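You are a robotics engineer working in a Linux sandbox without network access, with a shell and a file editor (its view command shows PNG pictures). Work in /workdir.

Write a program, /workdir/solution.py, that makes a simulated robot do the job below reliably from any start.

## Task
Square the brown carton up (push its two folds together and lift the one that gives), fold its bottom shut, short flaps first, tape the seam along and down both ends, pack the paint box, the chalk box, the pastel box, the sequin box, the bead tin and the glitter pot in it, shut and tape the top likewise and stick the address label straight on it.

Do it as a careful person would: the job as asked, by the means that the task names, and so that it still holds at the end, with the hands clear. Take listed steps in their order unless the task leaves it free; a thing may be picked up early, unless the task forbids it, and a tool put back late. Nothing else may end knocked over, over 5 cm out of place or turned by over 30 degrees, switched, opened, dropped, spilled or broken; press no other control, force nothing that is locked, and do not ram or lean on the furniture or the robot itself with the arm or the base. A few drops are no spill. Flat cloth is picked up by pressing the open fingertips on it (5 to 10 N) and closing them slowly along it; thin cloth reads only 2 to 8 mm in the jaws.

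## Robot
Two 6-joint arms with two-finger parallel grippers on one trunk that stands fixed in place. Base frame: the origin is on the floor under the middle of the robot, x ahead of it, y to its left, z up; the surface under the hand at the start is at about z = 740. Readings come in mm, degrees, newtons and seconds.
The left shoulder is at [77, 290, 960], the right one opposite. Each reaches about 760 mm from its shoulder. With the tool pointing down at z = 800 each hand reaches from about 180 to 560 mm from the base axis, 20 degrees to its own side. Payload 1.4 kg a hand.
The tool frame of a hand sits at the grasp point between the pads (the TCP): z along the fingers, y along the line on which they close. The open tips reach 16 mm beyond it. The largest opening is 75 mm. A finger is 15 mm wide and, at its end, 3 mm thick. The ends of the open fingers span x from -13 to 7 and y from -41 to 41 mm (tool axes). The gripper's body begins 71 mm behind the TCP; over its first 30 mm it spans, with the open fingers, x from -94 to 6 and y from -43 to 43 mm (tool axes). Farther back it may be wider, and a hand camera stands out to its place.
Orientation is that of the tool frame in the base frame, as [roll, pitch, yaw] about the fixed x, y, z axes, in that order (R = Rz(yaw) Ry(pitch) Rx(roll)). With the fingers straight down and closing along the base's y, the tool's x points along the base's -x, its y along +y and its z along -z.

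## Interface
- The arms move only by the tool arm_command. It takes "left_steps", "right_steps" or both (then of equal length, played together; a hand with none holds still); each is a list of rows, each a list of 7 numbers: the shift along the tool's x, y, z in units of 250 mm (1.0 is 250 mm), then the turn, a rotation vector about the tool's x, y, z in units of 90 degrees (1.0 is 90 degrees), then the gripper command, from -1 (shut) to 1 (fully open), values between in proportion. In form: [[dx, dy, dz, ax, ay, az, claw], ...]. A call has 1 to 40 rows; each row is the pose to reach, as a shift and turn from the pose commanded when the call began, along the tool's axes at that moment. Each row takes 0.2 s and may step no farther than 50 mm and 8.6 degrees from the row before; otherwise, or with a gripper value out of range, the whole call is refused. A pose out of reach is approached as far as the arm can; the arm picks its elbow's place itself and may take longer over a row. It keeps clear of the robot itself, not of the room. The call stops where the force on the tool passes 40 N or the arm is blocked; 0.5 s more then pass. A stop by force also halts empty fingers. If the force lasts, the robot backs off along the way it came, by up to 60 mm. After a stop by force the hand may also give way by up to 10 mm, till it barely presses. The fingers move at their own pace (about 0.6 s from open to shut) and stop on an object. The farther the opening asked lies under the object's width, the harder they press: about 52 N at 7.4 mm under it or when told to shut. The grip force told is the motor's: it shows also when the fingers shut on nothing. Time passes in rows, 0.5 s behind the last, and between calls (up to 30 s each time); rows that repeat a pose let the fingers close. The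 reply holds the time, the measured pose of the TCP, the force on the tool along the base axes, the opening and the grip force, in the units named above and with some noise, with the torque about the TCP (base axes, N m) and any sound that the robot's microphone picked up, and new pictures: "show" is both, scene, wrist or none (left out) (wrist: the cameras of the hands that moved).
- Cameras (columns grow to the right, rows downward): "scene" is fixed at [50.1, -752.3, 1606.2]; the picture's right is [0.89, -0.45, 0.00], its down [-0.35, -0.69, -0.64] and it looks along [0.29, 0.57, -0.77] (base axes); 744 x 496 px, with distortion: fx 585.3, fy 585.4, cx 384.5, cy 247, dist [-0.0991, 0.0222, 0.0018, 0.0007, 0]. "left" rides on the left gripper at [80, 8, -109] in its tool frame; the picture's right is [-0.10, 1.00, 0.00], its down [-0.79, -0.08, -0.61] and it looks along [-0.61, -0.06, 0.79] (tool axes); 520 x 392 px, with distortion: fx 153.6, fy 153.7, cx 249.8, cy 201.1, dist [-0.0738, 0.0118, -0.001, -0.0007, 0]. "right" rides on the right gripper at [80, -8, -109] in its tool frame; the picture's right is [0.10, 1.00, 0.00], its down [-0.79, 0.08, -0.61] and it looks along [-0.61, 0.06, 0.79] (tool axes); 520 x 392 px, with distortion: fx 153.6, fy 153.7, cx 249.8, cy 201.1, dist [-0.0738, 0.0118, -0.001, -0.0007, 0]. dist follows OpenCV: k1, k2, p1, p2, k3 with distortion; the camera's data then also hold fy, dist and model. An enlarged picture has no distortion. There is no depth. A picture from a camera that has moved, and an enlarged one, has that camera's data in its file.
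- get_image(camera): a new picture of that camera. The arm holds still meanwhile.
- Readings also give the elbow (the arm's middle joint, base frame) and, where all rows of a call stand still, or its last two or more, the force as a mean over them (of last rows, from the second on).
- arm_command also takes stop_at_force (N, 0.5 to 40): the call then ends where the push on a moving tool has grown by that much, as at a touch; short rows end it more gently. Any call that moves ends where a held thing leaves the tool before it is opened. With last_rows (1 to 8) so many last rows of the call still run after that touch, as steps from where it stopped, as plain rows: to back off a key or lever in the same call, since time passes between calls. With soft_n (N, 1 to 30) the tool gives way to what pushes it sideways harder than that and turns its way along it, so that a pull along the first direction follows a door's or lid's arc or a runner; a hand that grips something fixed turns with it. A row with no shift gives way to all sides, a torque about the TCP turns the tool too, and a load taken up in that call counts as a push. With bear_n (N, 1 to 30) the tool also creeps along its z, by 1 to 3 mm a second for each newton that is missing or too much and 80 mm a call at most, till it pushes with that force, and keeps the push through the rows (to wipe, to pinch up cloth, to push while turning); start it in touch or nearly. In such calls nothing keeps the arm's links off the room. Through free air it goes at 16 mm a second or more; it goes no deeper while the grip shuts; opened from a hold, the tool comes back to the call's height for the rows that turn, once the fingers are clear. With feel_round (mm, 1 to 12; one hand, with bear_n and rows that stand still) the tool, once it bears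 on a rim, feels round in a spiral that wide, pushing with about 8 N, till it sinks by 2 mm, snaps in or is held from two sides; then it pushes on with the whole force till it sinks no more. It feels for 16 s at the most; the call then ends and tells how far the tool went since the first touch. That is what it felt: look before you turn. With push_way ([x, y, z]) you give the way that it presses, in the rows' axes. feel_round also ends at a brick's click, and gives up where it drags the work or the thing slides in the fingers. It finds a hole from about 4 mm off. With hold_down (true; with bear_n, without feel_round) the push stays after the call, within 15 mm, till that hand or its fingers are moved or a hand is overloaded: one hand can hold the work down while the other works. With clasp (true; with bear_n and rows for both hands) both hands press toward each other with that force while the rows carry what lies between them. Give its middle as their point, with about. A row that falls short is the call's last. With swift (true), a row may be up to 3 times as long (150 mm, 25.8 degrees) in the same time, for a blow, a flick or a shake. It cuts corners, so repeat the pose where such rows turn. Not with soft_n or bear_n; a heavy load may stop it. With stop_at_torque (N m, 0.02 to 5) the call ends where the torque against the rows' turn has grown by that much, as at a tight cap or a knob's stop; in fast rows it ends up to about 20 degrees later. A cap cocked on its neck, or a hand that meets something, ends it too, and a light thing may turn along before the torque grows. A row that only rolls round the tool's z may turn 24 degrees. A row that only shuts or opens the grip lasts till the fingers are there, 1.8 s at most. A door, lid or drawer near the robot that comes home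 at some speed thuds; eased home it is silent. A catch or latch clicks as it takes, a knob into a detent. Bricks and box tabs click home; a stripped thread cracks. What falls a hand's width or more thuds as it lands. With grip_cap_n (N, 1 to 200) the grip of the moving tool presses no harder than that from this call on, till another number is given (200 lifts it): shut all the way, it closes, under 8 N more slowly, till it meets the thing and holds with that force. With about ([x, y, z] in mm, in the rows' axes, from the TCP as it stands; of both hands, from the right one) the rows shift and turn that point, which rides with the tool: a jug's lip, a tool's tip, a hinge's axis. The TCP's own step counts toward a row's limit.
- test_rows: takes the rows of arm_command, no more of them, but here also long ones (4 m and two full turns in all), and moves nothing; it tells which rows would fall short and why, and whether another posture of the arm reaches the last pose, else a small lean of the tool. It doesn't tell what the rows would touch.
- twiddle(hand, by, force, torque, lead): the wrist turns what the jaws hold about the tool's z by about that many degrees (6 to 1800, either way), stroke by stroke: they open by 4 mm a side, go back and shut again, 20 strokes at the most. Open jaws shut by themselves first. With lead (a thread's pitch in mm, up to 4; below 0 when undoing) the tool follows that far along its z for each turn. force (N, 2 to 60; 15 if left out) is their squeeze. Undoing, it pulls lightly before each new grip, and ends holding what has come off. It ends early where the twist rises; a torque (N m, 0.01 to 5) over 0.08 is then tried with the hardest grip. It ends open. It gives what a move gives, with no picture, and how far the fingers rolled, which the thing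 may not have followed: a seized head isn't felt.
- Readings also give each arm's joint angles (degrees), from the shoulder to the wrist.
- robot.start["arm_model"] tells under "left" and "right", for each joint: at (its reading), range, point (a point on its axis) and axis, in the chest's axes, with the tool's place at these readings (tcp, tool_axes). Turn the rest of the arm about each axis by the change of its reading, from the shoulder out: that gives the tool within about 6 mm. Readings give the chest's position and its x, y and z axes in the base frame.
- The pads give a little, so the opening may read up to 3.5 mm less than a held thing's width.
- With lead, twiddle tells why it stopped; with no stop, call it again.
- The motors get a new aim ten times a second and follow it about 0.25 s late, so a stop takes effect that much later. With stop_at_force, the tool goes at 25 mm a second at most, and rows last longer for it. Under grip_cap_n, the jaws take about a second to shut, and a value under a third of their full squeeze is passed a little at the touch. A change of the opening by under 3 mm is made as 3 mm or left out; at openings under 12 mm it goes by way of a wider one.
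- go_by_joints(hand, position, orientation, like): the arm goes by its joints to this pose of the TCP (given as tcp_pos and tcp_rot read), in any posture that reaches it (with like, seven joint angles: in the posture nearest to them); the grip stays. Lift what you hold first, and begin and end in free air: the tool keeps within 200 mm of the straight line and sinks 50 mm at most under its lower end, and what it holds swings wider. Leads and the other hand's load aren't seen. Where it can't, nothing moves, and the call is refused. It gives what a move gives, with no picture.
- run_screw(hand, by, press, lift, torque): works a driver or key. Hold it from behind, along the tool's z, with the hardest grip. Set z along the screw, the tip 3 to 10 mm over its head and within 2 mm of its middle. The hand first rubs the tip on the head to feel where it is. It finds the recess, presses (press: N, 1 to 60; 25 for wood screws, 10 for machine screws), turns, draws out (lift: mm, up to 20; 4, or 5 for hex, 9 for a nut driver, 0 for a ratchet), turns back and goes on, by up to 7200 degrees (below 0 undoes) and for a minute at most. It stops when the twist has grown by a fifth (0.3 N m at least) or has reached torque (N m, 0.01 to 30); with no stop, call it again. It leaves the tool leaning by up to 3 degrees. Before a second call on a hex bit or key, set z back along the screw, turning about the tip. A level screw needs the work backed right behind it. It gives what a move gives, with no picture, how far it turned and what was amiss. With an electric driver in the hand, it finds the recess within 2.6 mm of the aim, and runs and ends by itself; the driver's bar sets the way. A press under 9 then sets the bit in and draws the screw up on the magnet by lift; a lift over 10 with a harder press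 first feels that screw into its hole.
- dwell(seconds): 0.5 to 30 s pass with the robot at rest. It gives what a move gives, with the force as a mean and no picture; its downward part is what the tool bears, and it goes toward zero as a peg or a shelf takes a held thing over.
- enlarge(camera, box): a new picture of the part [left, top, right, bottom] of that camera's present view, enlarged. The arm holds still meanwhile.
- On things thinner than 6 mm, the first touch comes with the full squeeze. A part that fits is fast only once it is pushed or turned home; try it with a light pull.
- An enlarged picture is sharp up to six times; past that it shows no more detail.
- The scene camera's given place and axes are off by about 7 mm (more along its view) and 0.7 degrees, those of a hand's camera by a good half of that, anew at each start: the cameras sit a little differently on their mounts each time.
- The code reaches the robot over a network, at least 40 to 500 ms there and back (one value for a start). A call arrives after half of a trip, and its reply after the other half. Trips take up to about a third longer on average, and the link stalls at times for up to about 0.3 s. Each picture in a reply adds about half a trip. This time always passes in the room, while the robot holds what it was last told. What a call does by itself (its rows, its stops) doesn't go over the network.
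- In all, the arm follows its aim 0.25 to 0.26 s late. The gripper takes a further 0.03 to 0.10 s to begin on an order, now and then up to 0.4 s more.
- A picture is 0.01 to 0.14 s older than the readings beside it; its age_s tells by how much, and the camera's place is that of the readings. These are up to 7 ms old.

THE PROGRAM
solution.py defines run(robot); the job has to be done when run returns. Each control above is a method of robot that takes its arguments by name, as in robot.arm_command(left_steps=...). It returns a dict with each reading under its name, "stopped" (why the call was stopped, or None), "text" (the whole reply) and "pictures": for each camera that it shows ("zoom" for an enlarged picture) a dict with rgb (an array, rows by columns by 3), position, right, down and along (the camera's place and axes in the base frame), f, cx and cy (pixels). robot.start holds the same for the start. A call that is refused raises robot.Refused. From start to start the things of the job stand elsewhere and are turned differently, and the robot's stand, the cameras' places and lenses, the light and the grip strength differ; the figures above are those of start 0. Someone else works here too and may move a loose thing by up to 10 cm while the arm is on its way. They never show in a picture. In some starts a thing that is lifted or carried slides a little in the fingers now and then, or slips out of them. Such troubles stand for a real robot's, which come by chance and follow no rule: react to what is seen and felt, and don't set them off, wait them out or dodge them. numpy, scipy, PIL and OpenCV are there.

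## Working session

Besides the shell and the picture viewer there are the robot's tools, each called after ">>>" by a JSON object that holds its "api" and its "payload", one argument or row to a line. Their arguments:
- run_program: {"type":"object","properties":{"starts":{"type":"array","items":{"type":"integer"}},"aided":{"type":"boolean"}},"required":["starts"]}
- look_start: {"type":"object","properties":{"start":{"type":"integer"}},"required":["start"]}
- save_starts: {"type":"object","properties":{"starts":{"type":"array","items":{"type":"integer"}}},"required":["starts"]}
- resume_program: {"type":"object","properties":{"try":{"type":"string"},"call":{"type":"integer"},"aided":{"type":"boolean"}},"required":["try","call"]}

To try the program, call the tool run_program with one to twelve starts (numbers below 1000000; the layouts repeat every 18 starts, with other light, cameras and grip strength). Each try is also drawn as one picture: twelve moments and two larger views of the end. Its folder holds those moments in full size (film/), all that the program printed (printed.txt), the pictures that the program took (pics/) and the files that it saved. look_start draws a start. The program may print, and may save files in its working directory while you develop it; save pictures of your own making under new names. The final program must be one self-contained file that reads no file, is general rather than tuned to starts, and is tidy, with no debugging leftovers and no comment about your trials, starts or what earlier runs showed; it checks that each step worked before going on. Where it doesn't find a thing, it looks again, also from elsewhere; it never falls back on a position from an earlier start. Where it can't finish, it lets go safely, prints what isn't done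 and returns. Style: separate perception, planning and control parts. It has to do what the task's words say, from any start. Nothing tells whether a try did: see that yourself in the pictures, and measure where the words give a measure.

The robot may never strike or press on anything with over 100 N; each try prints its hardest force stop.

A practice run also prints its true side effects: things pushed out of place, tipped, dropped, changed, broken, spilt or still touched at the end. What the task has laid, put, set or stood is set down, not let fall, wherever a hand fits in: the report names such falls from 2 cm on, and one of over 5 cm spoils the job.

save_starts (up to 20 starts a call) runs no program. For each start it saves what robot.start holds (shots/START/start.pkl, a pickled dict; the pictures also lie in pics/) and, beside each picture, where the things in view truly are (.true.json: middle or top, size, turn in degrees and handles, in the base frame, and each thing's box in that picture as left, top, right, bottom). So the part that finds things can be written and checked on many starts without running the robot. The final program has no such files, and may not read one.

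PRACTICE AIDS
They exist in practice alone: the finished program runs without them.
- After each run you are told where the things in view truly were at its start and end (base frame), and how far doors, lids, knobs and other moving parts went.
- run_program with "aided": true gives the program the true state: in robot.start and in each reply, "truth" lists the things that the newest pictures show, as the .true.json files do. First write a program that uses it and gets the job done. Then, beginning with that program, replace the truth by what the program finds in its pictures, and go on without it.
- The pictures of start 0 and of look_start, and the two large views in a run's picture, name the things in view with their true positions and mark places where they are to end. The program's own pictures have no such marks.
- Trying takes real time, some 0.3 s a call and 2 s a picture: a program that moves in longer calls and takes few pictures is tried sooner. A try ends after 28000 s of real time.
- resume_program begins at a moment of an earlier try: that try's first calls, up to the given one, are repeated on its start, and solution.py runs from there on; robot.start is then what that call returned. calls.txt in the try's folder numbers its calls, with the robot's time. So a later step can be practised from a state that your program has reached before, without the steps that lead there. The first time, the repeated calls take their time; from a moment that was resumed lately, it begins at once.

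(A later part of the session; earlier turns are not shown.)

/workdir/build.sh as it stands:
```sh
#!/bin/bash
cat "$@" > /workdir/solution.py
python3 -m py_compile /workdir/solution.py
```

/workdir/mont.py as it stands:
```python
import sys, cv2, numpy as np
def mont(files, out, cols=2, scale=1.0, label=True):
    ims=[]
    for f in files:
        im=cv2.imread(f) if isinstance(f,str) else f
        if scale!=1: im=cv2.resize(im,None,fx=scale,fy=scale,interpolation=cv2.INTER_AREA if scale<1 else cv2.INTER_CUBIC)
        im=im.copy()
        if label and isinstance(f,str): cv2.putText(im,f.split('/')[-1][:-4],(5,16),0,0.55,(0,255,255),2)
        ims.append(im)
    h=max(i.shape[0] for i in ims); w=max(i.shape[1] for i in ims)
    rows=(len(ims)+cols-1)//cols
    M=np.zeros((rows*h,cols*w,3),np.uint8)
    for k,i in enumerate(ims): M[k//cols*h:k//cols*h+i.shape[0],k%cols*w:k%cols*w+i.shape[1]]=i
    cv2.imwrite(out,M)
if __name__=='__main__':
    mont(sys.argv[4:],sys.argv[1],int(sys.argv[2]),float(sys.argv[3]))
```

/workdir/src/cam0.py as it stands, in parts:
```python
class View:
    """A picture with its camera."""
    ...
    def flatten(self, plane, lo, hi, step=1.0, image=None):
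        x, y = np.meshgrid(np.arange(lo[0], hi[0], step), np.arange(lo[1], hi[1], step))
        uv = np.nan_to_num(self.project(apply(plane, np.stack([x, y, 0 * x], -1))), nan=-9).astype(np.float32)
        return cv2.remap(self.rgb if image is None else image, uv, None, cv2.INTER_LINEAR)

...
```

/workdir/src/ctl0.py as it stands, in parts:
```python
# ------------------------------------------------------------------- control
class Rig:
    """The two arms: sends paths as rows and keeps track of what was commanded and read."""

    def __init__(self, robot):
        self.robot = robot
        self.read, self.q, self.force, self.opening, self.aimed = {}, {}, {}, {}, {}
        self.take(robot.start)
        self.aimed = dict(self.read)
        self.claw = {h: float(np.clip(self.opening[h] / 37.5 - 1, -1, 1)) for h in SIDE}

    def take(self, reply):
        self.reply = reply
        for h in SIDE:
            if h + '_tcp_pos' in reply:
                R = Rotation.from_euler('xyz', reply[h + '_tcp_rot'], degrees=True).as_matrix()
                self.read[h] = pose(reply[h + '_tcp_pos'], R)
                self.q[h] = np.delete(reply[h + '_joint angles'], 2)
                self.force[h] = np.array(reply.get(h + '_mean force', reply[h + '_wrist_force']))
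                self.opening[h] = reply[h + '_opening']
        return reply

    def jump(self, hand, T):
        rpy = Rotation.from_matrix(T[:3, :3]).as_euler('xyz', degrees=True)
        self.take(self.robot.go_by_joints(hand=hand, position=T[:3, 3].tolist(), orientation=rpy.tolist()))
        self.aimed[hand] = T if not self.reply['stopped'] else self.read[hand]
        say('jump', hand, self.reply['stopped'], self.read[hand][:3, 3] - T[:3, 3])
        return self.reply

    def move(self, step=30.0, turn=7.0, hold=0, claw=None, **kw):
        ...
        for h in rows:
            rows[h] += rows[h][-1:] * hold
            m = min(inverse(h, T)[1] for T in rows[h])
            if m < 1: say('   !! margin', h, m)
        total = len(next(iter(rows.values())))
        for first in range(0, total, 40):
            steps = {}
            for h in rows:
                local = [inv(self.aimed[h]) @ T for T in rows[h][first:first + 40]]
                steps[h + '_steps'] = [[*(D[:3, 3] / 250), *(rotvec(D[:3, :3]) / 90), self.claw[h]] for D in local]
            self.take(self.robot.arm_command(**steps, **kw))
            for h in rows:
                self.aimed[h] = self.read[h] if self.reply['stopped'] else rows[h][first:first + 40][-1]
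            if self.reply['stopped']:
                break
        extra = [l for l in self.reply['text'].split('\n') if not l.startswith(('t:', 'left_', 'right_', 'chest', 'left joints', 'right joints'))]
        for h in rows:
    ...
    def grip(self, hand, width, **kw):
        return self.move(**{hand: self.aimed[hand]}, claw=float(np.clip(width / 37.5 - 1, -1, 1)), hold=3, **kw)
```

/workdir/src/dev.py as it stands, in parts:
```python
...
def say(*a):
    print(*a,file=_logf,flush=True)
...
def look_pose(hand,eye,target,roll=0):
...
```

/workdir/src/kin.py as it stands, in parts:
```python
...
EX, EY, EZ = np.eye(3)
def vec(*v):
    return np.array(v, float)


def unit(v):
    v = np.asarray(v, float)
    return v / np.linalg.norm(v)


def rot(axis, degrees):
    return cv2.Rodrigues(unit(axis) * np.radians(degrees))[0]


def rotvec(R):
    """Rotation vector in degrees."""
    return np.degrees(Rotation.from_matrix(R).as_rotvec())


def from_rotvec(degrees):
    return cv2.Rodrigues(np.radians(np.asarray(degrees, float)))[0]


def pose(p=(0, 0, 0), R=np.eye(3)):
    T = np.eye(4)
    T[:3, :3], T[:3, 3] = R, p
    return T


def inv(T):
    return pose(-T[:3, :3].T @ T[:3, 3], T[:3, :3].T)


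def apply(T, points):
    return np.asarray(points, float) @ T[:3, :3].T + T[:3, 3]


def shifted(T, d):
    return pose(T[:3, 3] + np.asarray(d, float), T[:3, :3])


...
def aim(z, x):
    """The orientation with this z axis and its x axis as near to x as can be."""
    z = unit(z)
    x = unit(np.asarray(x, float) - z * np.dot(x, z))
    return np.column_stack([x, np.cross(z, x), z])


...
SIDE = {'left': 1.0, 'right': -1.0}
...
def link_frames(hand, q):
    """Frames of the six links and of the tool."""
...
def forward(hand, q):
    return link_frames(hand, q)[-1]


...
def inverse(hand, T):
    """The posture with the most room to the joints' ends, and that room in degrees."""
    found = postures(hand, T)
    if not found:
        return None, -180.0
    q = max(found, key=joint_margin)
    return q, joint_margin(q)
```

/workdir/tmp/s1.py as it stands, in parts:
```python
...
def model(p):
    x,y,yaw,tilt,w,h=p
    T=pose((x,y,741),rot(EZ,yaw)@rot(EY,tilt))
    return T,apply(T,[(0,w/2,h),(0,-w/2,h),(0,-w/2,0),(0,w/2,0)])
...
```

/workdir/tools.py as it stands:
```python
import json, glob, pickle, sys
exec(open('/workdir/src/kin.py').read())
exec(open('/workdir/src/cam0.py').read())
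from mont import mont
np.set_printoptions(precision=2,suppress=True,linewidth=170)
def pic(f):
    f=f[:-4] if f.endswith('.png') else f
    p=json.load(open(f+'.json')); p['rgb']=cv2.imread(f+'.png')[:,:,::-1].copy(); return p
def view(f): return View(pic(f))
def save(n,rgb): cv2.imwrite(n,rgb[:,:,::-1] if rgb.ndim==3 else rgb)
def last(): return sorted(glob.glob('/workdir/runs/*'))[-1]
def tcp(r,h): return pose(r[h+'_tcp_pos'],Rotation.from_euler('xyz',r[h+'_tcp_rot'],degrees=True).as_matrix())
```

```bash
cd /workdir; cat > tmp/s3.py <<'EOF'
from tools import *
data=[d for d in pickle.load(open('tmp/cal.pkl','rb')) if len(d[5])>20]
def sheetT(p): return pose((p[0],p[1],p[2]),rot(EZ,p[3])@rot(EY,p[4])@rot(EX,p[5]))@pose(R=np.array([[0,0,1],[-1,0,0],[0,-1,0.]]))
p0=np.array([669.25,-158.59,741,2.45,28.98,0])
AX=lambda h:[-SIDE[h]*EZ,EY,EY,EY,SIDE[h]*EZ,-SIDE[h]*EX]
def torque(h,q):
    F=link_frames(h,q); masses=[(1,(0,0,132),1.47),(2,(122,0,50),0.98),(3,(50,0,10),0.47),(4,(10,0,0),0.4),(5,(70,0,0),0.7)]
    t=np.zeros(6)
    for j in range(6):
        a=F[j][:3,:3]@AX(h)[j]
        for k,c,m in masses:
            if k>=j: t[j]+=a@np.cross(apply(F[k],c)-F[j][:3,3],(0,0,-9.81*m))/1000
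    return t
tq=[torque(d[0],d[1]) for d in data]
def run(opts):
    names=[('sheet',6,30),('aff',3,0.03)]+[(h+n,k,s) for h in SIDE for n,k,s in [('off',6,3),('camp',3,4),('camr',3,.5)]]
    if 'k' in opts: names+=[(h+'k',6,.5) for h in SIDE]
    if 'b' in opts: names+=[(h+'b',6,.5) for h in SIDE]
    if 't' in opts: names+=[(h+'tr',3,3) for h in SIDE]
    if 's' in opts: names+=[(h+'s',6,.02) for h in SIDE]
    if 'base' in opts: names+=[(h+'base',6,2) for h in SIDE]
    sig=np.concatenate([[s]*k for n,k,s in names])
    def unpack(x):
        o={};i=0
        for n,k,s in names: o[n]=x[i:i+k]; i+=k
        return o
    def cam(o,i):
        h,q,Tt,T0,K,m=data[i]
        dq=o[h+'off'].copy()
        if 'k' in opts: dq+=o[h+'k']*tq[i]
        if 'b' in opts: dq+=o[h+'b']*np.tanh(tq[i]/0.1)
        if 's' in opts: dq+=o[h+'s']*(q-[0,20,90,40,90,0])
        T=forward(h,q+dq)@inv(forward(h,q))@Tt
        if 'base' in opts:
            B=pose((60,300*SIDE[h],900)); T=B@pose(o[h+'base'][:3],from_rotvec(o[h+'base'][3:]))@inv(B)@T
        if 't' in opts: T=T@pose(R=from_rotvec(o[h+'tr']))
        return T,T@inv(Tt)@T0@pose(o[h+'camp'],from_rotvec(o[h+'camr']))
    def res(x,each=False):
        o=unpack(x); P=sheetT(p0+o['sheet']); out=[]
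        for i,(h,q,Tt,T0,K,m) in enumerate(data):
            a=o['aff']; m3=m[:,:3]@np.array([[1+a[0],0,0],[a[2],1+a[1],0],[0,0,1]])
            c=apply(inv(cam(o,i)[1])@P,m3); out.append((c[:,:2]/c[:,2:]*K[0,0]+K[:2,2]-m[:,3:]).ravel())
        if each: return out
        return np.r_[np.concatenate(out)/2,x/sig]
    s=least_squares(res,np.zeros(len(sig)),x_scale=sig); o=unpack(s.x)
    e=res(s.x,True); print(opts,'rms',np.sqrt(np.mean(np.concatenate(e)**2)), np.array([np.sqrt(np.mean(k**2)) for k in e]).round(1))
    for k,v in o.items(): print('   ',k,v)
    return o,cam
for opts in [[],['k'],['k','t'],['k','b','t'],['k','b','t','s','base']]: o,cam=run(opts)
for i,d in enumerate(data): print(d[0],cam(o,i)[0][:3,3]-d[2][:3,3],rotvec(d[2][:3,:3].T@cam(o,i)[0][:3,:3]),tq[i])
EOF
./py tmp/s3.py
```

```text
[] rms 0.49332993429925726 [0.8 0.8 0.4 0.4 0.7 0.7 0.6 0.3 0.4 0.4 0.5 0.3 0.4 0.7 0.6 0.4 0.6 0.2 0.4 0.5 0.5 0.5 0.3 0.4 0.4 0.3 0.6]
    sheet [-33.13 -16.86   1.39  -0.24   1.19  -0.38]
    aff [-0.02 -0.02  0.01]
    leftoff [ 0.04  0.79 -0.13  1.64  0.18  0.18]
    leftcamp [-0.56  2.28  1.52]
    leftcamr [ 0.15 -0.01  0.  ]
    rightoff [-0.43  0.37  0.66  0.73 -0.67 -1.62]
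    rightcamp [ 1.21 -2.98 -5.09]
    rightcamr [ 0.18 -0.33 -0.25]
['k'] rms 0.4441888820573605 [0.9 0.7 0.3 0.2 0.7 0.7 0.4 0.2 0.5 0.4 0.5 0.3 0.4 0.7 0.4 0.3 0.5 0.2 0.4 0.4 0.4 0.3 0.3 0.3 0.3 0.3 0.7]
    sheet [-38.07 -15.71   3.69  -0.18   1.24  -0.47]
    aff [-0.02 -0.02  0.01]
    leftoff [ 0.21 -0.68  1.03  1.4   0.13  0.38]
    leftcamp [-0.57  3.46  2.97]
    leftcamr [ 0.3  -0.03 -0.05]
    rightoff [-0.22 -0.68  0.72  0.91 -0.67 -1.52]
    rightcamp [ 1.58 -1.99 -4.07]
    rightcamr [ 0.25 -0.37 -0.33]
    leftk [ 0.    0.05 -0.02  0.22  0.3   0.  ]
    rightk [-0.    0.05  0.1  -0.03  0.43  0.  ]
['k', 't'] rms 0.4437932440572029 [0.9 0.7 0.3 0.3 0.7 0.7 0.4 0.2 0.5 0.4 0.5 0.3 0.4 0.7 0.4 0.3 0.5 0.2 0.4 0.4 0.4 0.4 0.3 0.3 0.3 0.3 0.7]
    sheet [-38.16 -15.52   3.72  -0.16   1.23  -0.47]
    aff [-0.02 -0.02  0.01]
    leftoff [ 0.2  -0.73  1.09  1.38  0.11  0.7 ]
    leftcamp [-0.46  2.78  2.92]
    leftcamr [-0.08  0.01 -0.03]
    rightoff [-0.2  -0.68  0.71  0.91 -0.67 -1.68]
    rightcamp [ 0.91 -2.4  -4.05]
    rightcamr [ 0.05 -0.   -0.02]
    leftk [ 0.    0.05 -0.02  0.23  0.3   0.  ]
    rightk [ 0.    0.05  0.1  -0.03  0.44  0.  ]
    lefttr [0.   0.42 0.32]
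    righttr [0.52 0.16 0.14]
['k', 'b', 't'] rms 0.3654676909114208 [0.8 0.8 0.2 0.4 0.3 0.5 0.2 0.3 0.4 0.3 0.5 0.3 0.4 0.4 0.3 0.4 0.4 0.2 0.3 0.5 0.4 0.3 0.3 0.2 0.2 0.2 0.6]
    sheet [-37.73 -17.67   1.19  -0.34   1.4   -0.37]
    aff [-0.02 -0.02  0.01]
    leftoff [ 0.19  0.07  0.59  1.6  -0.03  0.26]
    leftcamp [0.01 1.8  2.09]
    leftcamr [-0.05  0.02 -0.03]
    rightoff [-0.44 -0.52  0.98  0.54 -0.65 -1.17]
    rightcamp [-0.09 -2.73 -3.56]
    rightcamr [ 0.1   0.   -0.05]
    leftk [ 0.    0.01 -0.05  0.27 -0.01 -0.  ]
    rightk [-0.    0.04  0.08 -0.12 -0.21  0.  ]
    leftb [-0.    0.2   0.02 -0.06  0.34 -0.  ]
    rightb [ 0.   -0.01  0.03  0.2   0.36 -0.  ]
    lefttr [0.08 0.38 0.2 ]
    righttr [ 0.43  0.13 -0.29]
['k', 'b', 't', 's', 'base'] rms 0.34035974780831924 [0.8 0.8 0.2 0.5 0.3 0.4 0.2 0.3 0.4 0.2 0.4 0.2 0.5 0.3 0.3 0.3 0.3 0.2 0.2 0.4 0.4 0.3 0.3 0.2 0.2 0.2 0.6]
    sheet [-36.9  -17.23   1.96  -0.19   1.25   0.29]
    aff [-0.02 -0.02  0.01]
    leftoff [ 0.31  1.29 -0.1   1.3   0.08 -0.01]
    leftcamp [0.48 1.83 0.3 ]
    leftcamr [-0.04  0.03 -0.02]
    rightoff [-0.45 -0.12  0.79  0.57 -0.65 -1.06]
    rightcamp [ 0.   -2.69 -3.74]
    rightcamr [ 0.09 -0.   -0.05]
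    leftk [-0.   -0.02 -0.01  0.2  -0.    0.  ]
    rightk [-0.    0.01  0.1  -0.15  0.35 -0.  ]
    leftb [ 0.    0.13 -0.   -0.03  0.54  0.  ]
    rightb [-0.   -0.    0.02  0.2   0.37 -0.  ]
    lefttr [0.03 0.26 0.1 ]
    righttr [ 0.46  0.08 -0.39]
    lefts [-0.01 -0.   -0.01 -0.    0.01  0.  ]
    rights [-0.  0.  0.  0.  0.  0.]
    leftbase [-0.07 -0.85 -0.07  0.3  -0.39 -0.14]
    rightbase [ 0.24  0.93  0.06  0.59  0.02 -0.2 ]
right [-6.09 -1.03 -3.37] [-0.77  0.48  0.5 ] [ 0.   10.92  4.78 -0.17  0.42  0.  ]
right [-3.46 -4.82 -1.86] [0.84 1.19 0.35] [ 0.   11.13  4.91 -0.08  0.43  0.  ]
right [-6.67 -0.16 -2.35] [0.18 0.62 0.65] [ 0.    7.08  3.28  0.78  0.39 -0.  ]
right [-4.84 -7.23 -4.09] [ 1.7   1.27 -0.35] [ 0.    7.51  5.52  0.41  0.1  -0.  ]
right [-6.77 -5.29 -7.7 ] [-1.76 -1.08 -1.4 ] [ 0.   10.3   5.41  0.28 -0.18 -0.  ]
right [-3.85 -7.63 -5.35] [ 2.01  1.22 -0.52] [ 0.   10.75  5.6   0.57  0.03 -0.  ]
right [-3.67 -9.01 -3.37] [-1.05  1.4  -1.88] [ 0.    6.76  5.06  0.11 -0.33  0.  ]
right [ 0.55 -7.63 -6.01] [-1.16 -0.77 -2.59] [ 0.   10.51  5.34  0.2  -0.46 -0.  ]
right [-4.55 -5.61 -8.75] [-1.47  0.31 -1.92] [ 0.    3.22  5.9   0.78 -0.31 -0.  ]
right [-2.22 -7.7  -7.66] [ 2.01  0.27 -0.52] [0.   7.   6.16 1.04 0.03 0.  ]
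right [-3.05 -8.21 -6.8 ] [ 2.17  0.59 -0.69] [ 0.    8.83  6.01  0.87 -0.01  0.  ]
right [-1.08 -6.29 -7.57] [-0.83 -0.54 -2.44] [ 0.    4.4   5.71  0.88 -0.35  0.  ]
right [-4.24 -7.2  -6.86] [-1.38 -1.3  -1.43] [ 0.   10.21  5.46  0.33 -0.2   0.  ]
right [-6.58 -4.76 -8.09] [-1.42 -0.65 -0.44] [ 0.    7.9   5.71  0.6   0.05 -0.  ]
right [-0.92 -7.79 -4.23] [-0.78 -1.26 -2.4 ] [ 0.   11.3   4.33 -0.47 -0.42 -0.  ]
right [-6.32 -1.4  -3.28] [0.43 0.39 0.47] [0.   4.69 3.85 1.07 0.26 0.  ]
left [ -4.15  -2.78 -10.09] [2.27 0.15 1.05] [ 0.    7.93  6.03  0.9  -0.07 -0.  ]
left [-2.7   1.2  -8.93] [0.96 0.46 2.51] [ 0.   12.31  5.25  0.61 -0.41 -0.  ]
left [ -2.57  -0.16 -11.63] [-2.4  -0.14 -0.59] [ 0.    7.23  5.05  1.21  0.14 -0.  ]
left [ -5.29   0.9  -10.45] [1.8  1.76 1.04] [ 0.    9.25  5.46  1.1  -0.06  0.  ]
left [-5.04  1.36 -8.43] [-1.45  2.16  0.35] [0.   7.5  5.78 0.84 0.03 0.  ]
left [-1.72 -2.97 -5.34] [ 2.13 -0.02  0.61] [ 0.   -0.24  6.24  1.28  0.02 -0.  ]
left [ -2.44  -1.25 -12.22] [2.05 0.21 1.94] [ 0.    9.76  4.87  1.39 -0.1   0.  ]
left [-4.47 -3.16 -2.39] [-0.2   1.36 -1.27] [ 0.    9.99  3.82 -0.46  0.44 -0.  ]
left [ -3.18  -0.09 -10.16] [-2.38 -0.34 -0.12] [0.   5.98 5.94 0.96 0.11 0.  ]
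left [-3.57 -2.86 -2.91] [ 0.83  2.08 -0.28] [0.   4.49 5.34 0.21 0.25 0.  ]
left [-4.    1.22 -9.73] [-2.08  1.61  0.29] [ 0.    9.2   5.47  0.52  0.01 -0.  ]
```

```bash
cd /workdir; python3 - <<'EOF'
s=open('src/ctl0.py').read()
s=s.replace('''class Rig:''','''LINK_MASSES = [(1, (0, 0, 132), 1.47), (2, (122, 0, 50), 0.98), (3, (50, 0, 10), 0.47), (4, (10, 0, 0), 0.4), (5, (70, 0, 0), 0.7)]


def gravity_torques(hand, q):
    frames, s = link_frames(hand, q), SIDE[hand]
    axes = [-s * EZ, EY, EY, EY, s * EZ, -s * EX]
    torques = np.zeros(6)
    for link, centre, mass in LINK_MASSES:
        p = apply(frames[link], centre)
        for j in range(link + 1):
            a, r = frames[j][:3, :3] @ axes[j], p - frames[j][:3, 3]
            torques[j] += 9.81e-3 * mass * (a[1] * r[0] - a[0] * r[1])
    return torques


class ArmModel:
    def __init__(self, hand):
        self.hand, self.offset, self.mount = hand, np.zeros(6), np.eye(4)

    def error(self, q):
        t = gravity_torques(self.hand, q)
        return self.offset + vec(0, 0.02, 0.04, 0.05, 0, 0) * t + vec(0, 0.1, 0.1, 0.15, 0.36, 0) * np.tanh(t / 0.1)

    def to_true(self, T):
        q, _ = inverse(self.hand, T)
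        return T if q is None else forward(self.hand, q + self.error(q))

    def to_reading(self, T):
        q, m = inverse(self.hand, T)
        if q is None: raise ValueError('out of reach %s' % T[:3, 3])
        return forward(self.hand, q - self.error(q))


class Rig:''')
s=s.replace('''        self.take(robot.start)
''','''        self.model = {h: ArmModel(h) for h in SIDE}
        dev_calibration(self)
        self.take(robot.start)
''')
s=s.replace("self.read[h] = pose(reply[h + '_tcp_pos'], R)","self.raw[h] = pose(reply[h + '_tcp_pos'], R); self.read[h] = self.model[h].to_true(self.raw[h])")
s=s.replace("        self.robot = robot\n","        self.robot = robot; self.raw = {}\n")
s=s.replace('''        rpy = Rotation.from_matrix(T[:3, :3]).as_euler('xyz', degrees=True)
        self.take(self.robot.go_by_joints(hand=hand, position=T[:3, 3].tolist()''','''        C = self.model[hand].to_reading(T)
        rpy = Rotation.from_matrix(C[:3, :3]).as_euler('xyz', degrees=True)
        self.take(self.robot.go_by_joints(hand=hand, position=C[:3, 3].tolist()''')
s=s.replace("local = [inv(self.aimed[h]) @ T for","cv = self.model[h].to_reading; back = inv(cv(self.aimed[h])); local = [back @ cv(T) for")
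s+='''
    def look(self, cam, box=None, at=None, size=None, name=None):
        if at is not None:
            p = self.robot.start['pictures'][cam] if cam == 'scene' and 'scene' in self.robot.start['pictures'] else None
            if cam == 'scene':
                p = SCENE; T = pose(p['position'], aim(p['along'], p['right']))
            else:
                s = SIDE[cam]; p = dict(f=153.6, cx=250, cy=201); T = self.read[cam] @ pose((80, 8 * s, -109), aim(vec(-0.61, -0.06 * s, 0.79), vec(-0.1 * s, 1, 0)))
            c = apply(inv(T), at); u = c[:2] / c[2] * p['f'] + (p['cx'], p['cy']); r = size / 2 / c[2] * p['f']
            W, H = (744, 496) if cam == 'scene' else (520, 392)
            box = [max(0, u[0] - r), max(0, u[1] - r * H / W), min(W, u[0] + r), min(H, u[1] + r * H / W)]
        if box is None: box = [0, 0, 744, 496] if cam == 'scene' else [0, 0, 520, 392]
        r = self.robot.enlarge(camera=cam, box=[int(b) for b in box]); v = View(r['pictures']['zoom'])
        if cam != 'scene': v.T = self.read[cam] @ inv(self.raw[cam]) @ v.T @ self.model[cam].mount
        self.n = getattr(self, 'n', 0) + 1
        name = 'v%02d_%s' % (self.n, name or cam)
        cv2.imwrite(name + '.png', v.rgb[:, :, ::-1]); pickle.dump((v.T, v.K, dict(self.read)), open(name + '.pkl', 'wb'))
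        return v
'''
open('src/ctl0.py','w').write(s)
EOF
cat > exp/cal4.py <<'EOF'
SCENE=dict(position=[-28.8,-765.7,1527.5],right=[0.6766,-0.7364,0],along=[0.5484,0.5038,-0.6674],f=627.3,cx=384.5,cy=247)
def dev_calibration(rig):
    rig.model['left'].offset=vec(0.19,0.0,0.1,1.5,-0.03,0.36); rig.model['left'].mount=pose((0,1.8,2),from_rotvec((0.25,0,-0.03)))
    rig.model['right'].offset=vec(-0.44,-0.45,1.1,0.5,-0.65,-1.4); rig.model['right'].mount=pose((0.6,-2.7,-3.6),from_rotvec((0.2,-0.33,-0.3)))
DOWN=aim(-EZ,-EX)
def truth(rig,name=None):
    t={k['name']:k for k in rig.robot.get_image(camera='scene')['truth']}
    return t if name is None else t.get(name)
def tell(rig,cam='scene'):
    t={k['name']:k for k in rig.robot.get_image(camera=cam)['truth']}
    say('   TRUTH',' | '.join('%s %s'%(n.replace('brown carton','c').replace(' flap','').replace('bottom','bot'), k['now'] if 'now' in k else (k.get('centre'),k['yaw'],k.get('tilt'))) for n,k in t.items() if ('carton' in n or 'gun' in n) and 'inside' not in n))
    return t
EOF
cat > exp/e3.py <<'EOF'
def experiment(robot):
    rig=Rig(robot)
    cam=vec(*SCENE['position'])
    p=vec(380,-380,930); u=unit(cam-p-(0,0,60))
    best=[]
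    for nm,ax in [('side',1),('front',0)]:
        cands=[]
        for sg in (1,-1):
            for a in range(0,360,10):
                z=rot(u,a)@unit(np.cross(u,EZ))
                R=aim(z,sg*u) if ax==0 else aim(z,np.cross(sg*u,z))
                T=pose(p,R); q,m=inverse('right',T)
                if m>3 and z[2]<0: cands.append((z[0]-z[1]*0.5,T))
        T=max(cands,key=lambda c:c[0])[1]
        rig.jump('right',T); rig.look('scene',at=apply(T,(0,0,-110)),size=420,name=nm)
        rig.grip('right',0); rig.look('scene',at=apply(T,(0,0,-70)),size=300,name=nm); rig.grip('right',75)
    rig.jump('right',pose((380,-420,950),DOWN))
    roller=vec(555,-432,770)
    for eye in [(470,-420,980),(560,-330,900),(470,-560,900),(590,-440,930),(380,-470,960)]:
        best=None
        for off in [(0,0,0),(40,0,0),(-40,0,0),(0,40,0),(0,-40,0),(80,0,0),(0,80,0),(0,-80,0),(-80,0,0)]:
            for roll in range(-180,180,45):
                T,m=look_pose('right',vec(*eye),roller+off,roll)
                s=SIDE['right']; C=T@pose((80,8*s,-109),aim(vec(-0.61,-0.06*s,0.79),vec(-0.1*s,1,0))); c=apply(inv(C),roller)
                if m>3 and T[2,3]>835 and c[1]/c[2]<-0.15: best=T
        if best is None: say('no',eye); continue
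        rig.jump('right',best); rig.look('right',at=roller if eye[0]>400 else vec(450,-470,770),size=130 if eye[0]>400 else 380)
    rig.jump('right',pose((380,-420,950),DOWN))
    say(truth(rig,'red tape gun'), [k for k in robot.get_image(camera='right')['truth'] if 'gun' in k['name']])
    for h,p in [('right',(300,-380,790)),('right',(300,-560,790)),('left',(260,100,790))]:
        rig.move(**{h:pose(vec(*p)+(0,0,100),DOWN)},claw=-1); rig.move(**{h:pose(p,DOWN)})
        rig.move(**{h:pose(vec(*p)-(0,0,50),DOWN)},stop_at_force=6,step=4)
        rig.move(**{h:rig.aimed[h]},hold=2)
        rig.move(**{h:shifted(rig.aimed[h],(0,0,120))})
EOF
cat > b <<'EOF'
#!/bin/bash
cd /workdir; ./build.sh src/kin.py src/cam0.py src/ctl0.py src/dev.py exp/cal4.py "$@"; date
EOF
chmod +x b; ./b exp/e3.py
```

```text
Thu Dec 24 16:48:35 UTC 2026
```

>>> {"api": "run_program", "payload": {
  "starts": [4],
  "aided": true
}}

```text
start 4: the program ran to its end; ended at 51 s after 33 calls; force stops 0; side effects: none; picture: runs/005_start4/film.png
truly, at the start (base frame, mm): brown carton middle [441.0, -61.0, 742.0], turned -110.0 degrees; paint box middle [465.0, 187.0, 754.0], turned 158.0 degrees; brown carton inside top [400.0, -45.0, 828.0], turned -110.0 degrees; chalk box middle [345.0, 187.0, 751.0], turned -102.0 degrees; pastel box middle [447.0, 299.0, 750.0], turned -51.0 degrees; sequin box middle [589.0, 113.0, 752.0], turned 129.0 degrees; bead tin middle [569.0, 216.0, 752.0], turned -116.0 degrees; glitter pot middle [677.0, 190.0, 756.0], turned 167.0 degrees; address label middle [681.0, -525.0, 815.0], turned -95.0 degrees; wooden gift tray middle [350.0, 480.0, 755.0], turned -90.0 degrees; round tape measure middle [394.0, 658.0, 752.0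], turned 90.0 degrees; brown carton back bottom flap middle [294.0, -187.0, 752.0], turned to 0.0 degrees (shut 90.0, open 0.0); ribbon roll middle [220.0, 658.0, 753.0], turned 90.0 degrees; needle case middle [451.0, 658.0, 763.0], turned 90.0 degrees; brown carton right bottom flap middle [285.0, -221.0, 745.0], turned to -0.0 degrees (shut 90.0, open 0.0); brown carton back wall middle [382.0, -220.0, 752.0], turned to 178.0 degrees (shut 90.0, open 0.0)
truly, at the end (base frame, mm): brown carton middle [441.0, -61.0, 742.0], turned -110.0 degrees; paint box middle [465.0, 187.0, 754.0], turned 158.0 degrees; brown carton inside top [400.0, -45.0, 828.0], turned -110.0 degrees; chalk box middle [345.0, 187.0, 751.0], turned -102.0 degrees; pastel box middle [447.0, 299.0, 750.0], turned -51.0 degrees; sequin box middle [589.0, 113.0, 752.0], turned 129.0 degrees; bead tin middle [569.0, 216.0, 752.0], turned -116.0 degrees; glitter pot middle [677.0, 190.0, 756.0], turned 167.0 degrees; address label middle [681.0, -525.0, 815.0], turned -95.0 degrees; brown carton left bottom flap middle [369.0, 4.0, 749.0], turned to 0.0 degrees (shut 90.0, open 0.0); brown carton front bottom flap middle [353.0, -28.0, 742.0], turned to 0.0 degrees (shut 90.0, open 0.0); red tape gun middle [446.0, -473.0, 769.0], turned 23.0 degrees; brown carton left wall middle [454.0, -28.0, 749.0], turned to 2.0 degrees (shut 90.0, open 0.0); brown carton back bottom flap middle [294.0, -187.0, 752.0], turned to 0.0 degrees (shut 90.0, open 0.0); brown carton left top flap middle [538.0, -59.0, 749.0], turned to 0.0 degrees (shut 90.0, open 0.0); brown carton right bottom flap middle [285.0, -221.0, 745.0], turned to -0.0 degrees (shut 90.0, open 0.0)
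truly, parts that move: brown carton back bottom flap turns from 90 (shut) to 0 (open) degrees: 0 at the start, 0 to 0 on the way, 0 at the end; brown carton right bottom flap turns from 90 (shut) to 0 (open) degrees: -0 at the start, -0 to -0 on the way, -0 at the end; brown carton back wall turns from 90 (shut) to 0 (open) degrees: 178 at the start, 178 to 178 on the way, 178 at the end; brown carton right top flap turns from 90 (shut) to 0 (open) degrees: -0 at the start, -0 to -0 on the way, -0 at the end; brown carton right wall turns from 90 (shut) to 0 (open) degrees: 2 at the start, 2 to 2 on the way, 2 at the end; brown carton back top flap turns from 90 (shut) to 0 (open) degrees: 0 at the start, 0 to 0 on the way, 0 at the end; brown carton left bottom flap turns from 90 (shut) to 0 (open) degrees: 0 at the start, 0 to 0 on the way, 0 at the end; brown carton front bottom flap turns from 90 (shut) to 0 (open) degrees: 0 at the start, 0 to 0 on the way, 0 at the end
```

```bash
cd /workdir; d=$(ls -d runs/* | tail -1); grep -v jump $d/dev.txt | cut -c1-600; ls $d/v*.png; python3 mont.py tmp/a.png 3 1 $(ls $d/v*right.png)
```

```text
move 3 r [ 379.1 -380.1  928.1] err [-0.9 -0.1 -1.9] F [ 0.3 -0.3 -1.4] o 0.0 
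move 5 r [ 380.1 -380.   929.9] err [ 0.1 -0.  -0.1] F [-0.1 -0.2 -0.2] o 74.9 
move 8 r [ 379.6 -380.5  930.2] err [-0.4 -0.5  0.2] F [0.2 0.4 1.1] o 0.0 
move 10 r [ 379.3 -380.4  930.2] err [-0.7 -0.4  0.2] F [-0.1 -0.2  0.1] o 74.9 
no (560, -330, 900)
no (470, -560, 900)
no (590, -440, 930)
{'name': 'red tape gun', 'centre': [446.0, -473.0, 769.0], 'size': [307.0, 125.0, 58.0], 'yaw': 23.0, 'tilt': 0, 'foot_top_z': [740.0, 798.0], 'handles': [[367.0, -526.0, 769.0]]} [{'name': 'red tape gun', 'centre': [446.0, -473.0, 769.0], 'size': [307.0, 125.0, 58.0], 'yaw': 23.0, 'tilt': 0, 'foot_top_z': [740.0, 798.0], 'handles': [[367.0, -526.0, 769.0]]}]
move 19 r [ 299.2 -379.8  888.9] err [-0.8  0.2 -1.1] F [ 4.8 -1.2  0.2] o 0.0 
move 20 r [ 299.9 -379.9  792.8] err [-0.1  0.1  2.8] F [-1.3  0.3  1.1] o 0.0 
move 21 r [ 299.8 -380.   753.6] err [-0.2 -0.  13.6] F [ 0.6  0.  -0.2] o 0.0 ["stopped in row 12 (right hand): the force on the tool changed by as much as was asked; the commanded pose now lies on the row's line, as far along as the tool got"]
move 22 r [ 299.7 -380.   753.6] err [-0.1 -0.   0. ] F [-0.7  0.4  0.3] o 0.0 
move 23 r [ 299.6 -379.7  869.9] err [-0.2  0.3 -3.7] F [-0.1 -0.2 -2.7] o 0.0 
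move 24 r [ 302.4 -559.7  890.1] err [2.4 0.3 0.1] F [-2.9  2.8 -0.4] o 0.0 
move 25 r [ 300.2 -560.7  796. ] err [ 0.2 -0.7  6. ] F [-2.2  1.8  3.5] o 0.0 
move 26 r [ 298.1 -561.1  789.9] err [-1.9 -1.1 49.9] F [ 0.9 -0.3  2.2] o 0.0 ["stopped in row 5 (right hand): the force on the tool changed by as much as was asked; the commanded pose now lies on the row's line, as far along as the tool got"]
move 27 r [ 298.1 -561.1  789.9] err [-0.  0.  0.] F [ 0.  -0.4  1.6] o 0.0 
move 28 r [ 298.5 -561.9  904.7] err [ 0.4 -0.8 -5.2] F [-0.1 -0.3 -1.4] o 0.0 
move 29 l [257.4 101.8 891.6] err [-2.6  1.8  1.6] F [-2.9  3.3 -0.2] o 0.0 
move 30 l [260.1 100.3 791.4] err [0.1 0.3 1.4] F [ 0.  -0.3  2.7] o 0.0 
move 31 l [259.   99.3 756.4] err [-1.  -0.7 16.4] F [ 0.4 -0.4 -0.6] o 0.0 ["stopped in row 11 (left hand): the force on the tool changed by as much as was asked; the commanded pose now lies on the row's line, as far along as the tool got"]
move 32 l [259.3  99.5 756.2] err [ 0.3  0.2 -0.1] F [ 0.2 -0.1  0.3] o 0.0 
move 33 l [257.1 101.3 873.5] err [-1.9  2.  -2.8] F [-0.5 -0.5 -3. ] o 0.0 
runs/005_start4/v01_side.png
runs/005_start4/v02_side.png
runs/005_start4/v03_front.png
runs/005_start4/v04_front.png
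runs/005_start4/v05_right.png
runs/005_start4/v06_right.png
```

```bash
cd /workdir; cat >> tools.py <<'EOF'
def dview(f):
    f=f[:-4] if f.endswith('.png') else f
    T,K,read=pickle.load(open(f+'.pkl','rb'))[:3]
    v=View(dict(rgb=cv2.imread(f+'.png')[:,:,::-1].copy(),f=K[0,0],cx=K[0,2],cy=K[1,2]),T); v.read=read; return v
def grid(im,lo,step,every=20):
    im=np.ascontiguousarray(im)
    for a in (0,1):
        n=im.shape[1-a]
        for v in range(int(np.ceil(lo[a]/every))*every,int(lo[a]+n*step),every):
            k=int((v-lo[a])/step); o=im.copy()
            cv2.line(o,(k,0) if a==0 else (0,k),(k,im.shape[0]) if a==0 else (im.shape[1],k),(255,255,0) if v else (255,0,0),1)
            im=cv2.addWeighted(im,.7,o,.3,0)
            cv2.putText(im,str(v),(k+1,10) if a==0 else (0,k-1),0,0.33,(0,255,255),1)
    return im
EOF
cat > tmp/s4.py <<'EOF'
from tools import *
d=last(); ims=[]
for f,ax in [('v01_side',1),('v02_side',1),('v03_front',0),('v04_front',0)]:
    v=dview(d+'/'+f); T=v.read['right']
    P=T@pose((-44,0,0) if ax==0 else (0,0,0),np.column_stack([EX,EZ,-EY]) if ax==1 else np.column_stack([EY,EZ,EX]))
    im=v.flatten(P,(-130,-290),(120,40),0.55); im=np.clip((im/255.)**0.55*255,0,255).astype(np.uint8)
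    ims.append(grid(im,(-130,-290),0.55)[:,:,::-1])
ims+=[cv2.imread(f) for f in sorted(glob.glob(d+'/v*right.png'))]
mont(ims[:4],'tmp/b.png',4); mont(ims[4:],'tmp/a.png',2,1.5)
EOF
./py tmp/s4.py
```

```text
(no output)
```

View /workdir/tmp/b.png

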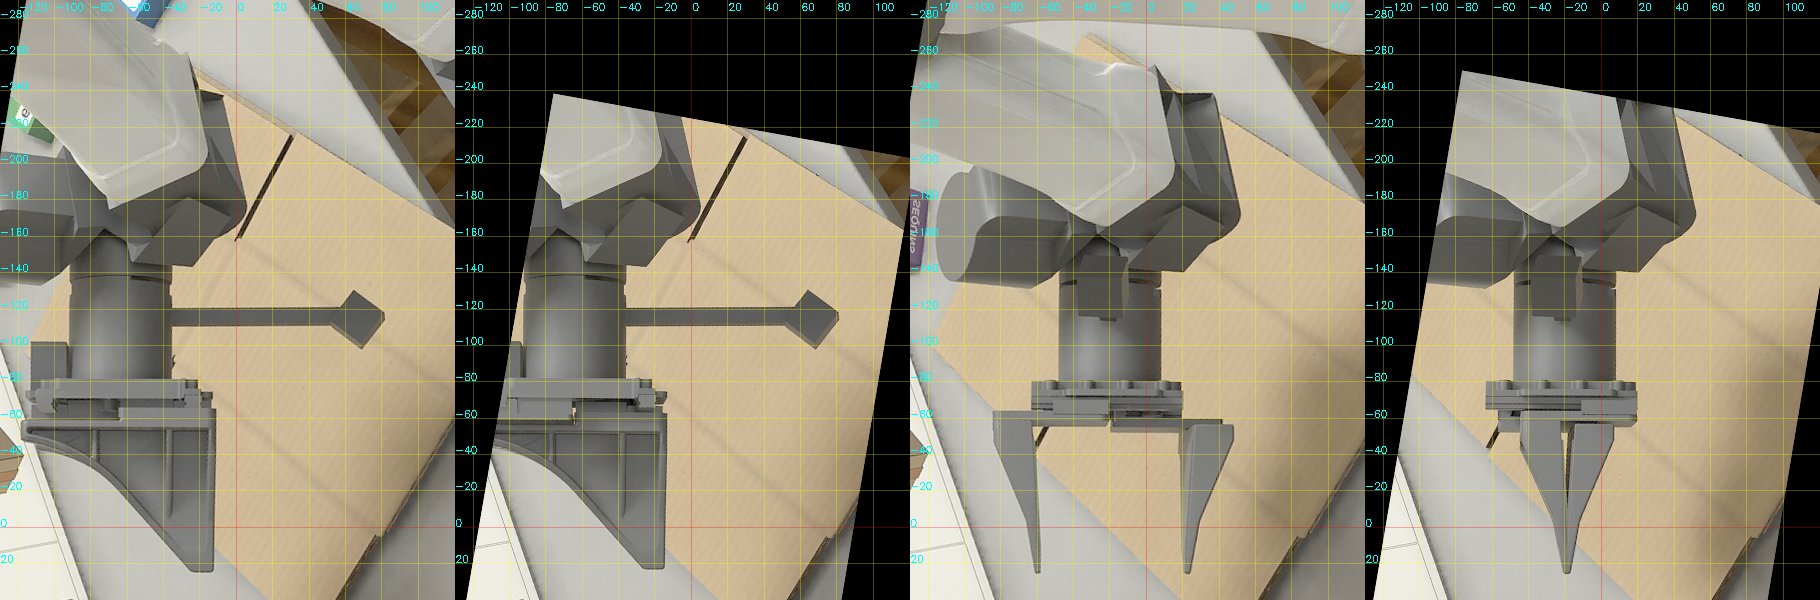

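View /workdir/tmp/a.png

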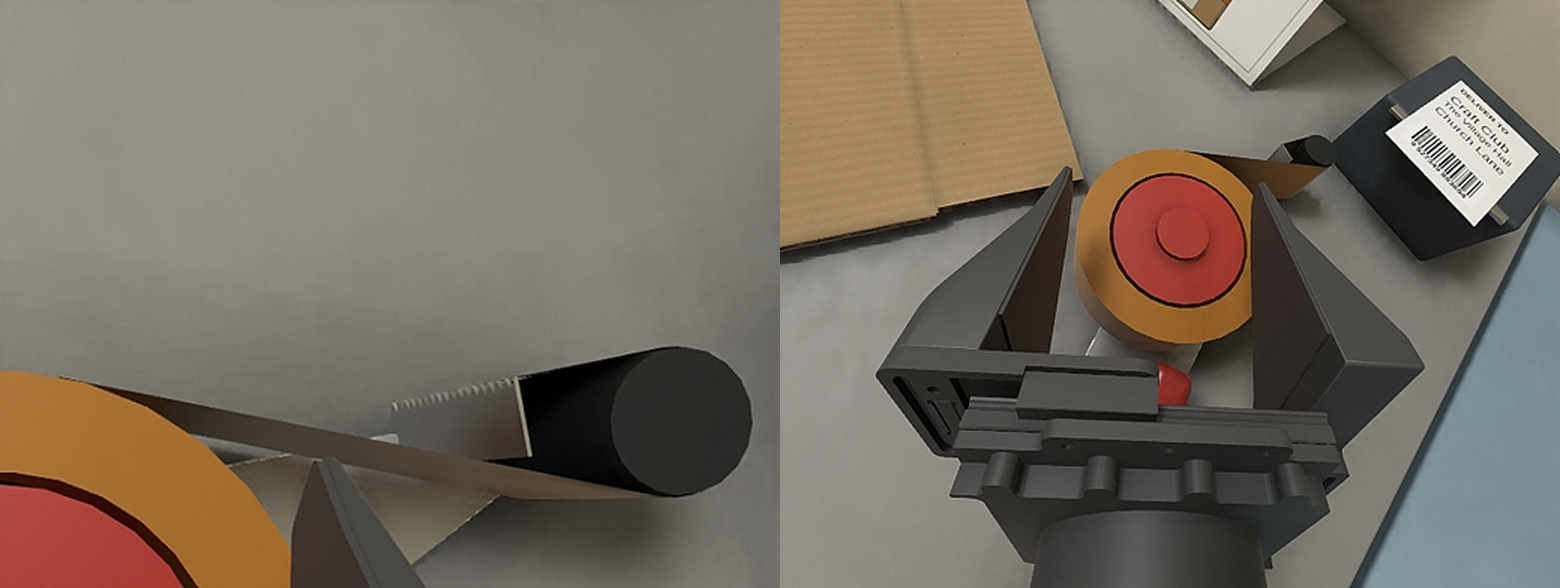

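```bash
cd /workdir; cat > tmp/s5.py <<'EOF'
from tools import *
d='runs/005_start4'; ims=[]
P=pose((446,-473,795),rot(EZ,23)@rot(EX,180))
v=dview(d+'/v06_right'); ims.append(grid(v.flatten(P,(-170,-90),(170,90),0.4),(-170,-90),0.4)[:,:,::-1])
v=dview(d+'/v05_right'); im=v.flatten(P,(60,-60),(170,60),0.2); im=np.clip((im/255.)**0.6*255,0,255).astype(np.uint8); ims.append(grid(im,(60,-60),0.2,10)[:,:,::-1])
v=view('runs/002_start4/pics/006_zoom'); ims.append(grid(v.flatten(P,(-170,-90),(170,90),0.4),(-170,-90),0.4)[:,:,::-1])
P[2,3]=742; ims.append(grid(v.flatten(P,(-170,-90),(170,90),0.4),(-170,-90),0.4)[:,:,::-1])
mont(ims,'tmp/a.png',2)
EOF
./py tmp/s5.py
```

```text
(no output)
```

View /workdir/tmp/a.png

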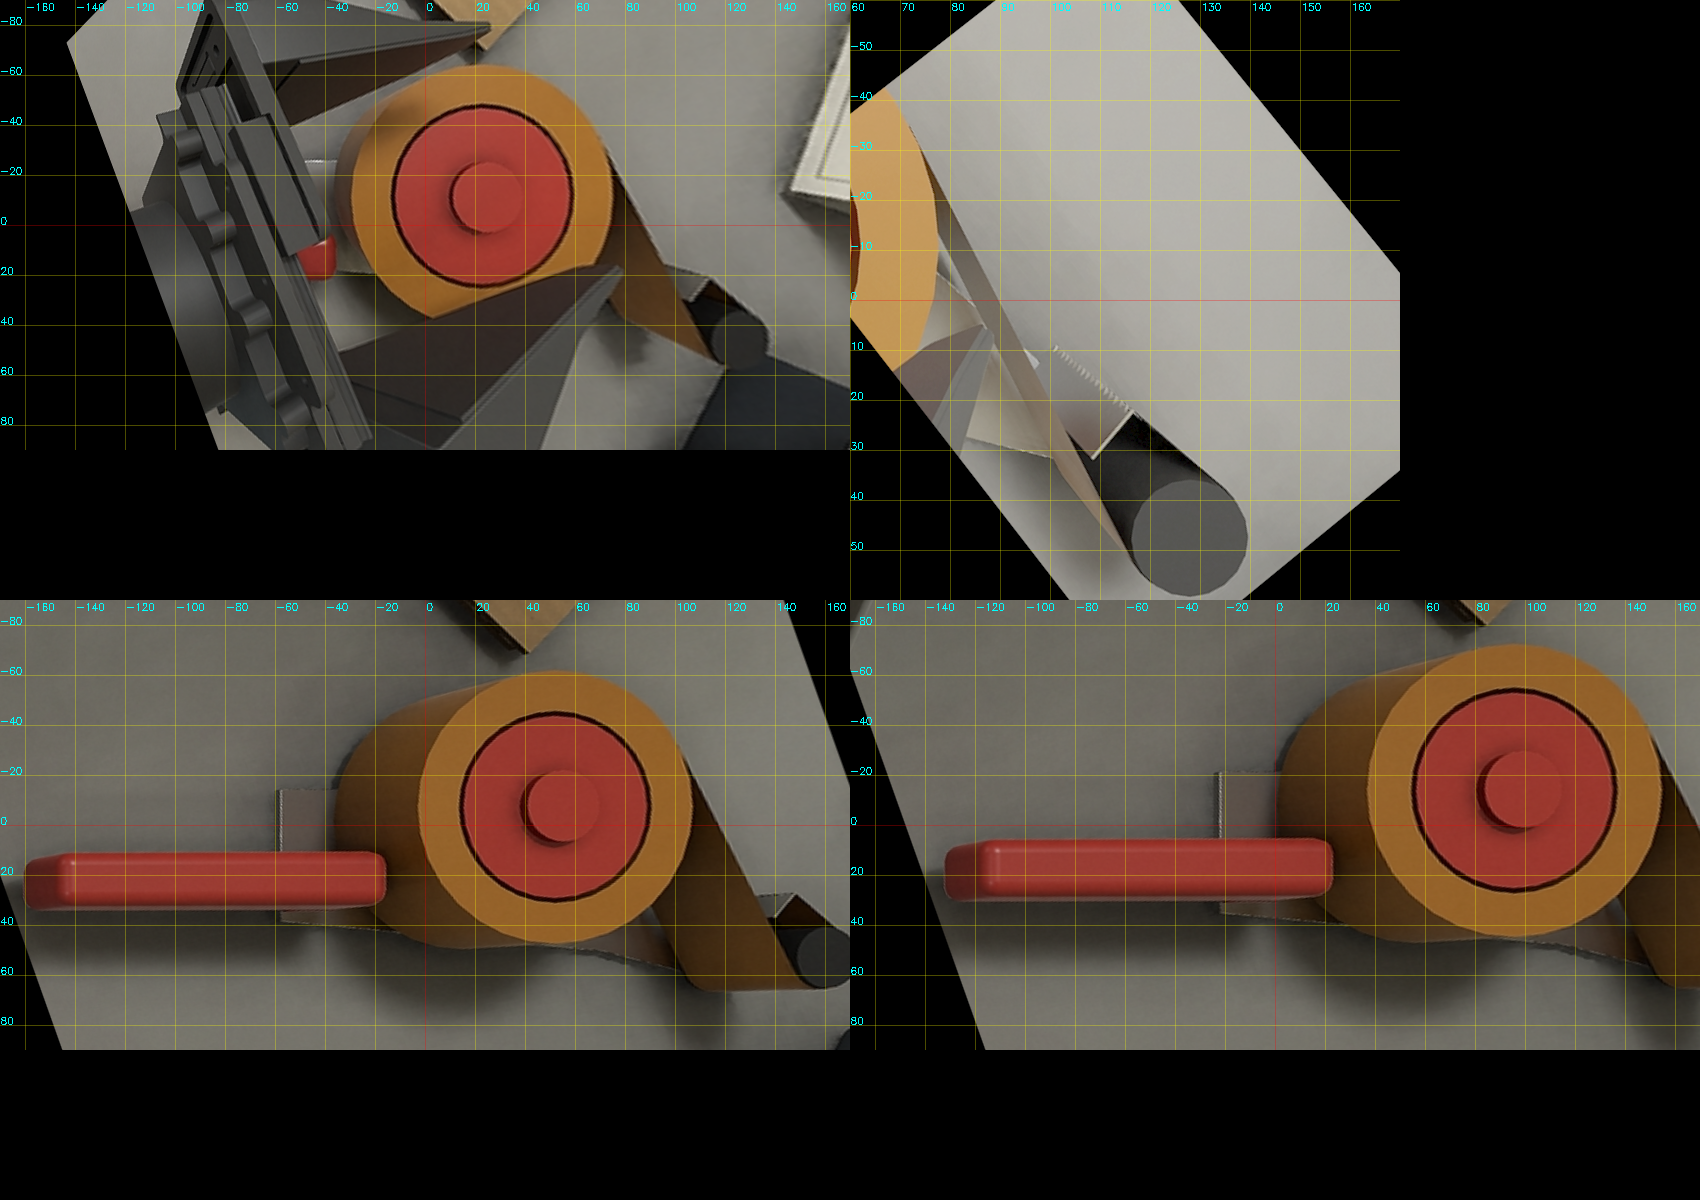

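```bash
cd /workdir; cat > exp/e4.py <<'EOF'
def experiment(robot):
    rig=Rig(robot)
    C=pose((441,-61,740),rot(EZ,-110+90))   # x: tube axis to the top flaps, y: to the left
    a,u=C[:3,0],C[:3,1]
    def hand(h,y,z,tilt,x=0):
        s=SIDE[h]; R=aim(-EZ*np.cos(np.radians(tilt))-s*u*np.sin(np.radians(tilt)),-a)
        return pose(apply(C,(x,y,z))-R[:,2]*16,R)
    rig.jump('left',hand('left',150,120,35)); rig.jump('right',hand('right',-315,120,35))
    rig.move(left=hand('left',140,20,35),right=hand('right',-310,25,35),claw=-1)
    for h,y in [('left',140),('right',-310)]:
        rig.move(**{h:hand(h,y,-15,35)},stop_at_force=8,step=4)
    zl=apply(rig.read['left'],(0,0,16))[2]-740; zr=apply(rig.read['right'],(0,0,16))[2]-740; say(zl,zr)
    rig.move(left=hand('left',124,zl,35),right=hand('right',-296,zr+3,35),step=5)
    rig.look('left');rig.look('right')
    rig.move(left=hand('left',121,zl,35),right=hand('right',-286,zr+3,35),step=3,hold=2)
    tell(rig); rig.look('scene',at=apply(C,(0,-80,60)),size=700)
    for th in [6,12,20,35,50,70,90,105,115]:
        t=np.radians(th); r=166
        rig.move(right=hand('right',-120-r*np.cos(t)-2*np.sin(t),zr+r*np.sin(t)-min(th/6,6),35+th*0.2),step=8,hold=2)
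        tell(rig)
        if th in(20,70,115): rig.look('scene',at=apply(C,(0,-80,60)),size=700)
    rig.move(right=shifted(rig.aimed['right'],-u*90+EZ*30),step=10)
    tell(rig)
    rig.move(right=shifted(rig.aimed['right'],-u*90+EZ*30),left=shifted(rig.aimed['left'],u*30+EZ*100),step=10)
    tell(rig);rig.look('scene',at=apply(C,(0,-80,60)),size=700)
EOF
./b exp/e4.py
cat > show <<'EOF'
#!/bin/bash
cd /workdir; d=$(ls -d runs/* | tail -1); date; grep -v '^jump' $d/dev.txt | sed "s/; the commanded pose now lies on the row's line, as far along as the tool got//; s/the force on the tool changed by as much as was asked/touch/" | cut -c1-${W:-260}; python3 mont.py tmp/a.png ${1:-3} ${2:-0.7} $(ls $d/v*.png)
EOF
chmod +x show
```

```text
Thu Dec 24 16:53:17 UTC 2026
```

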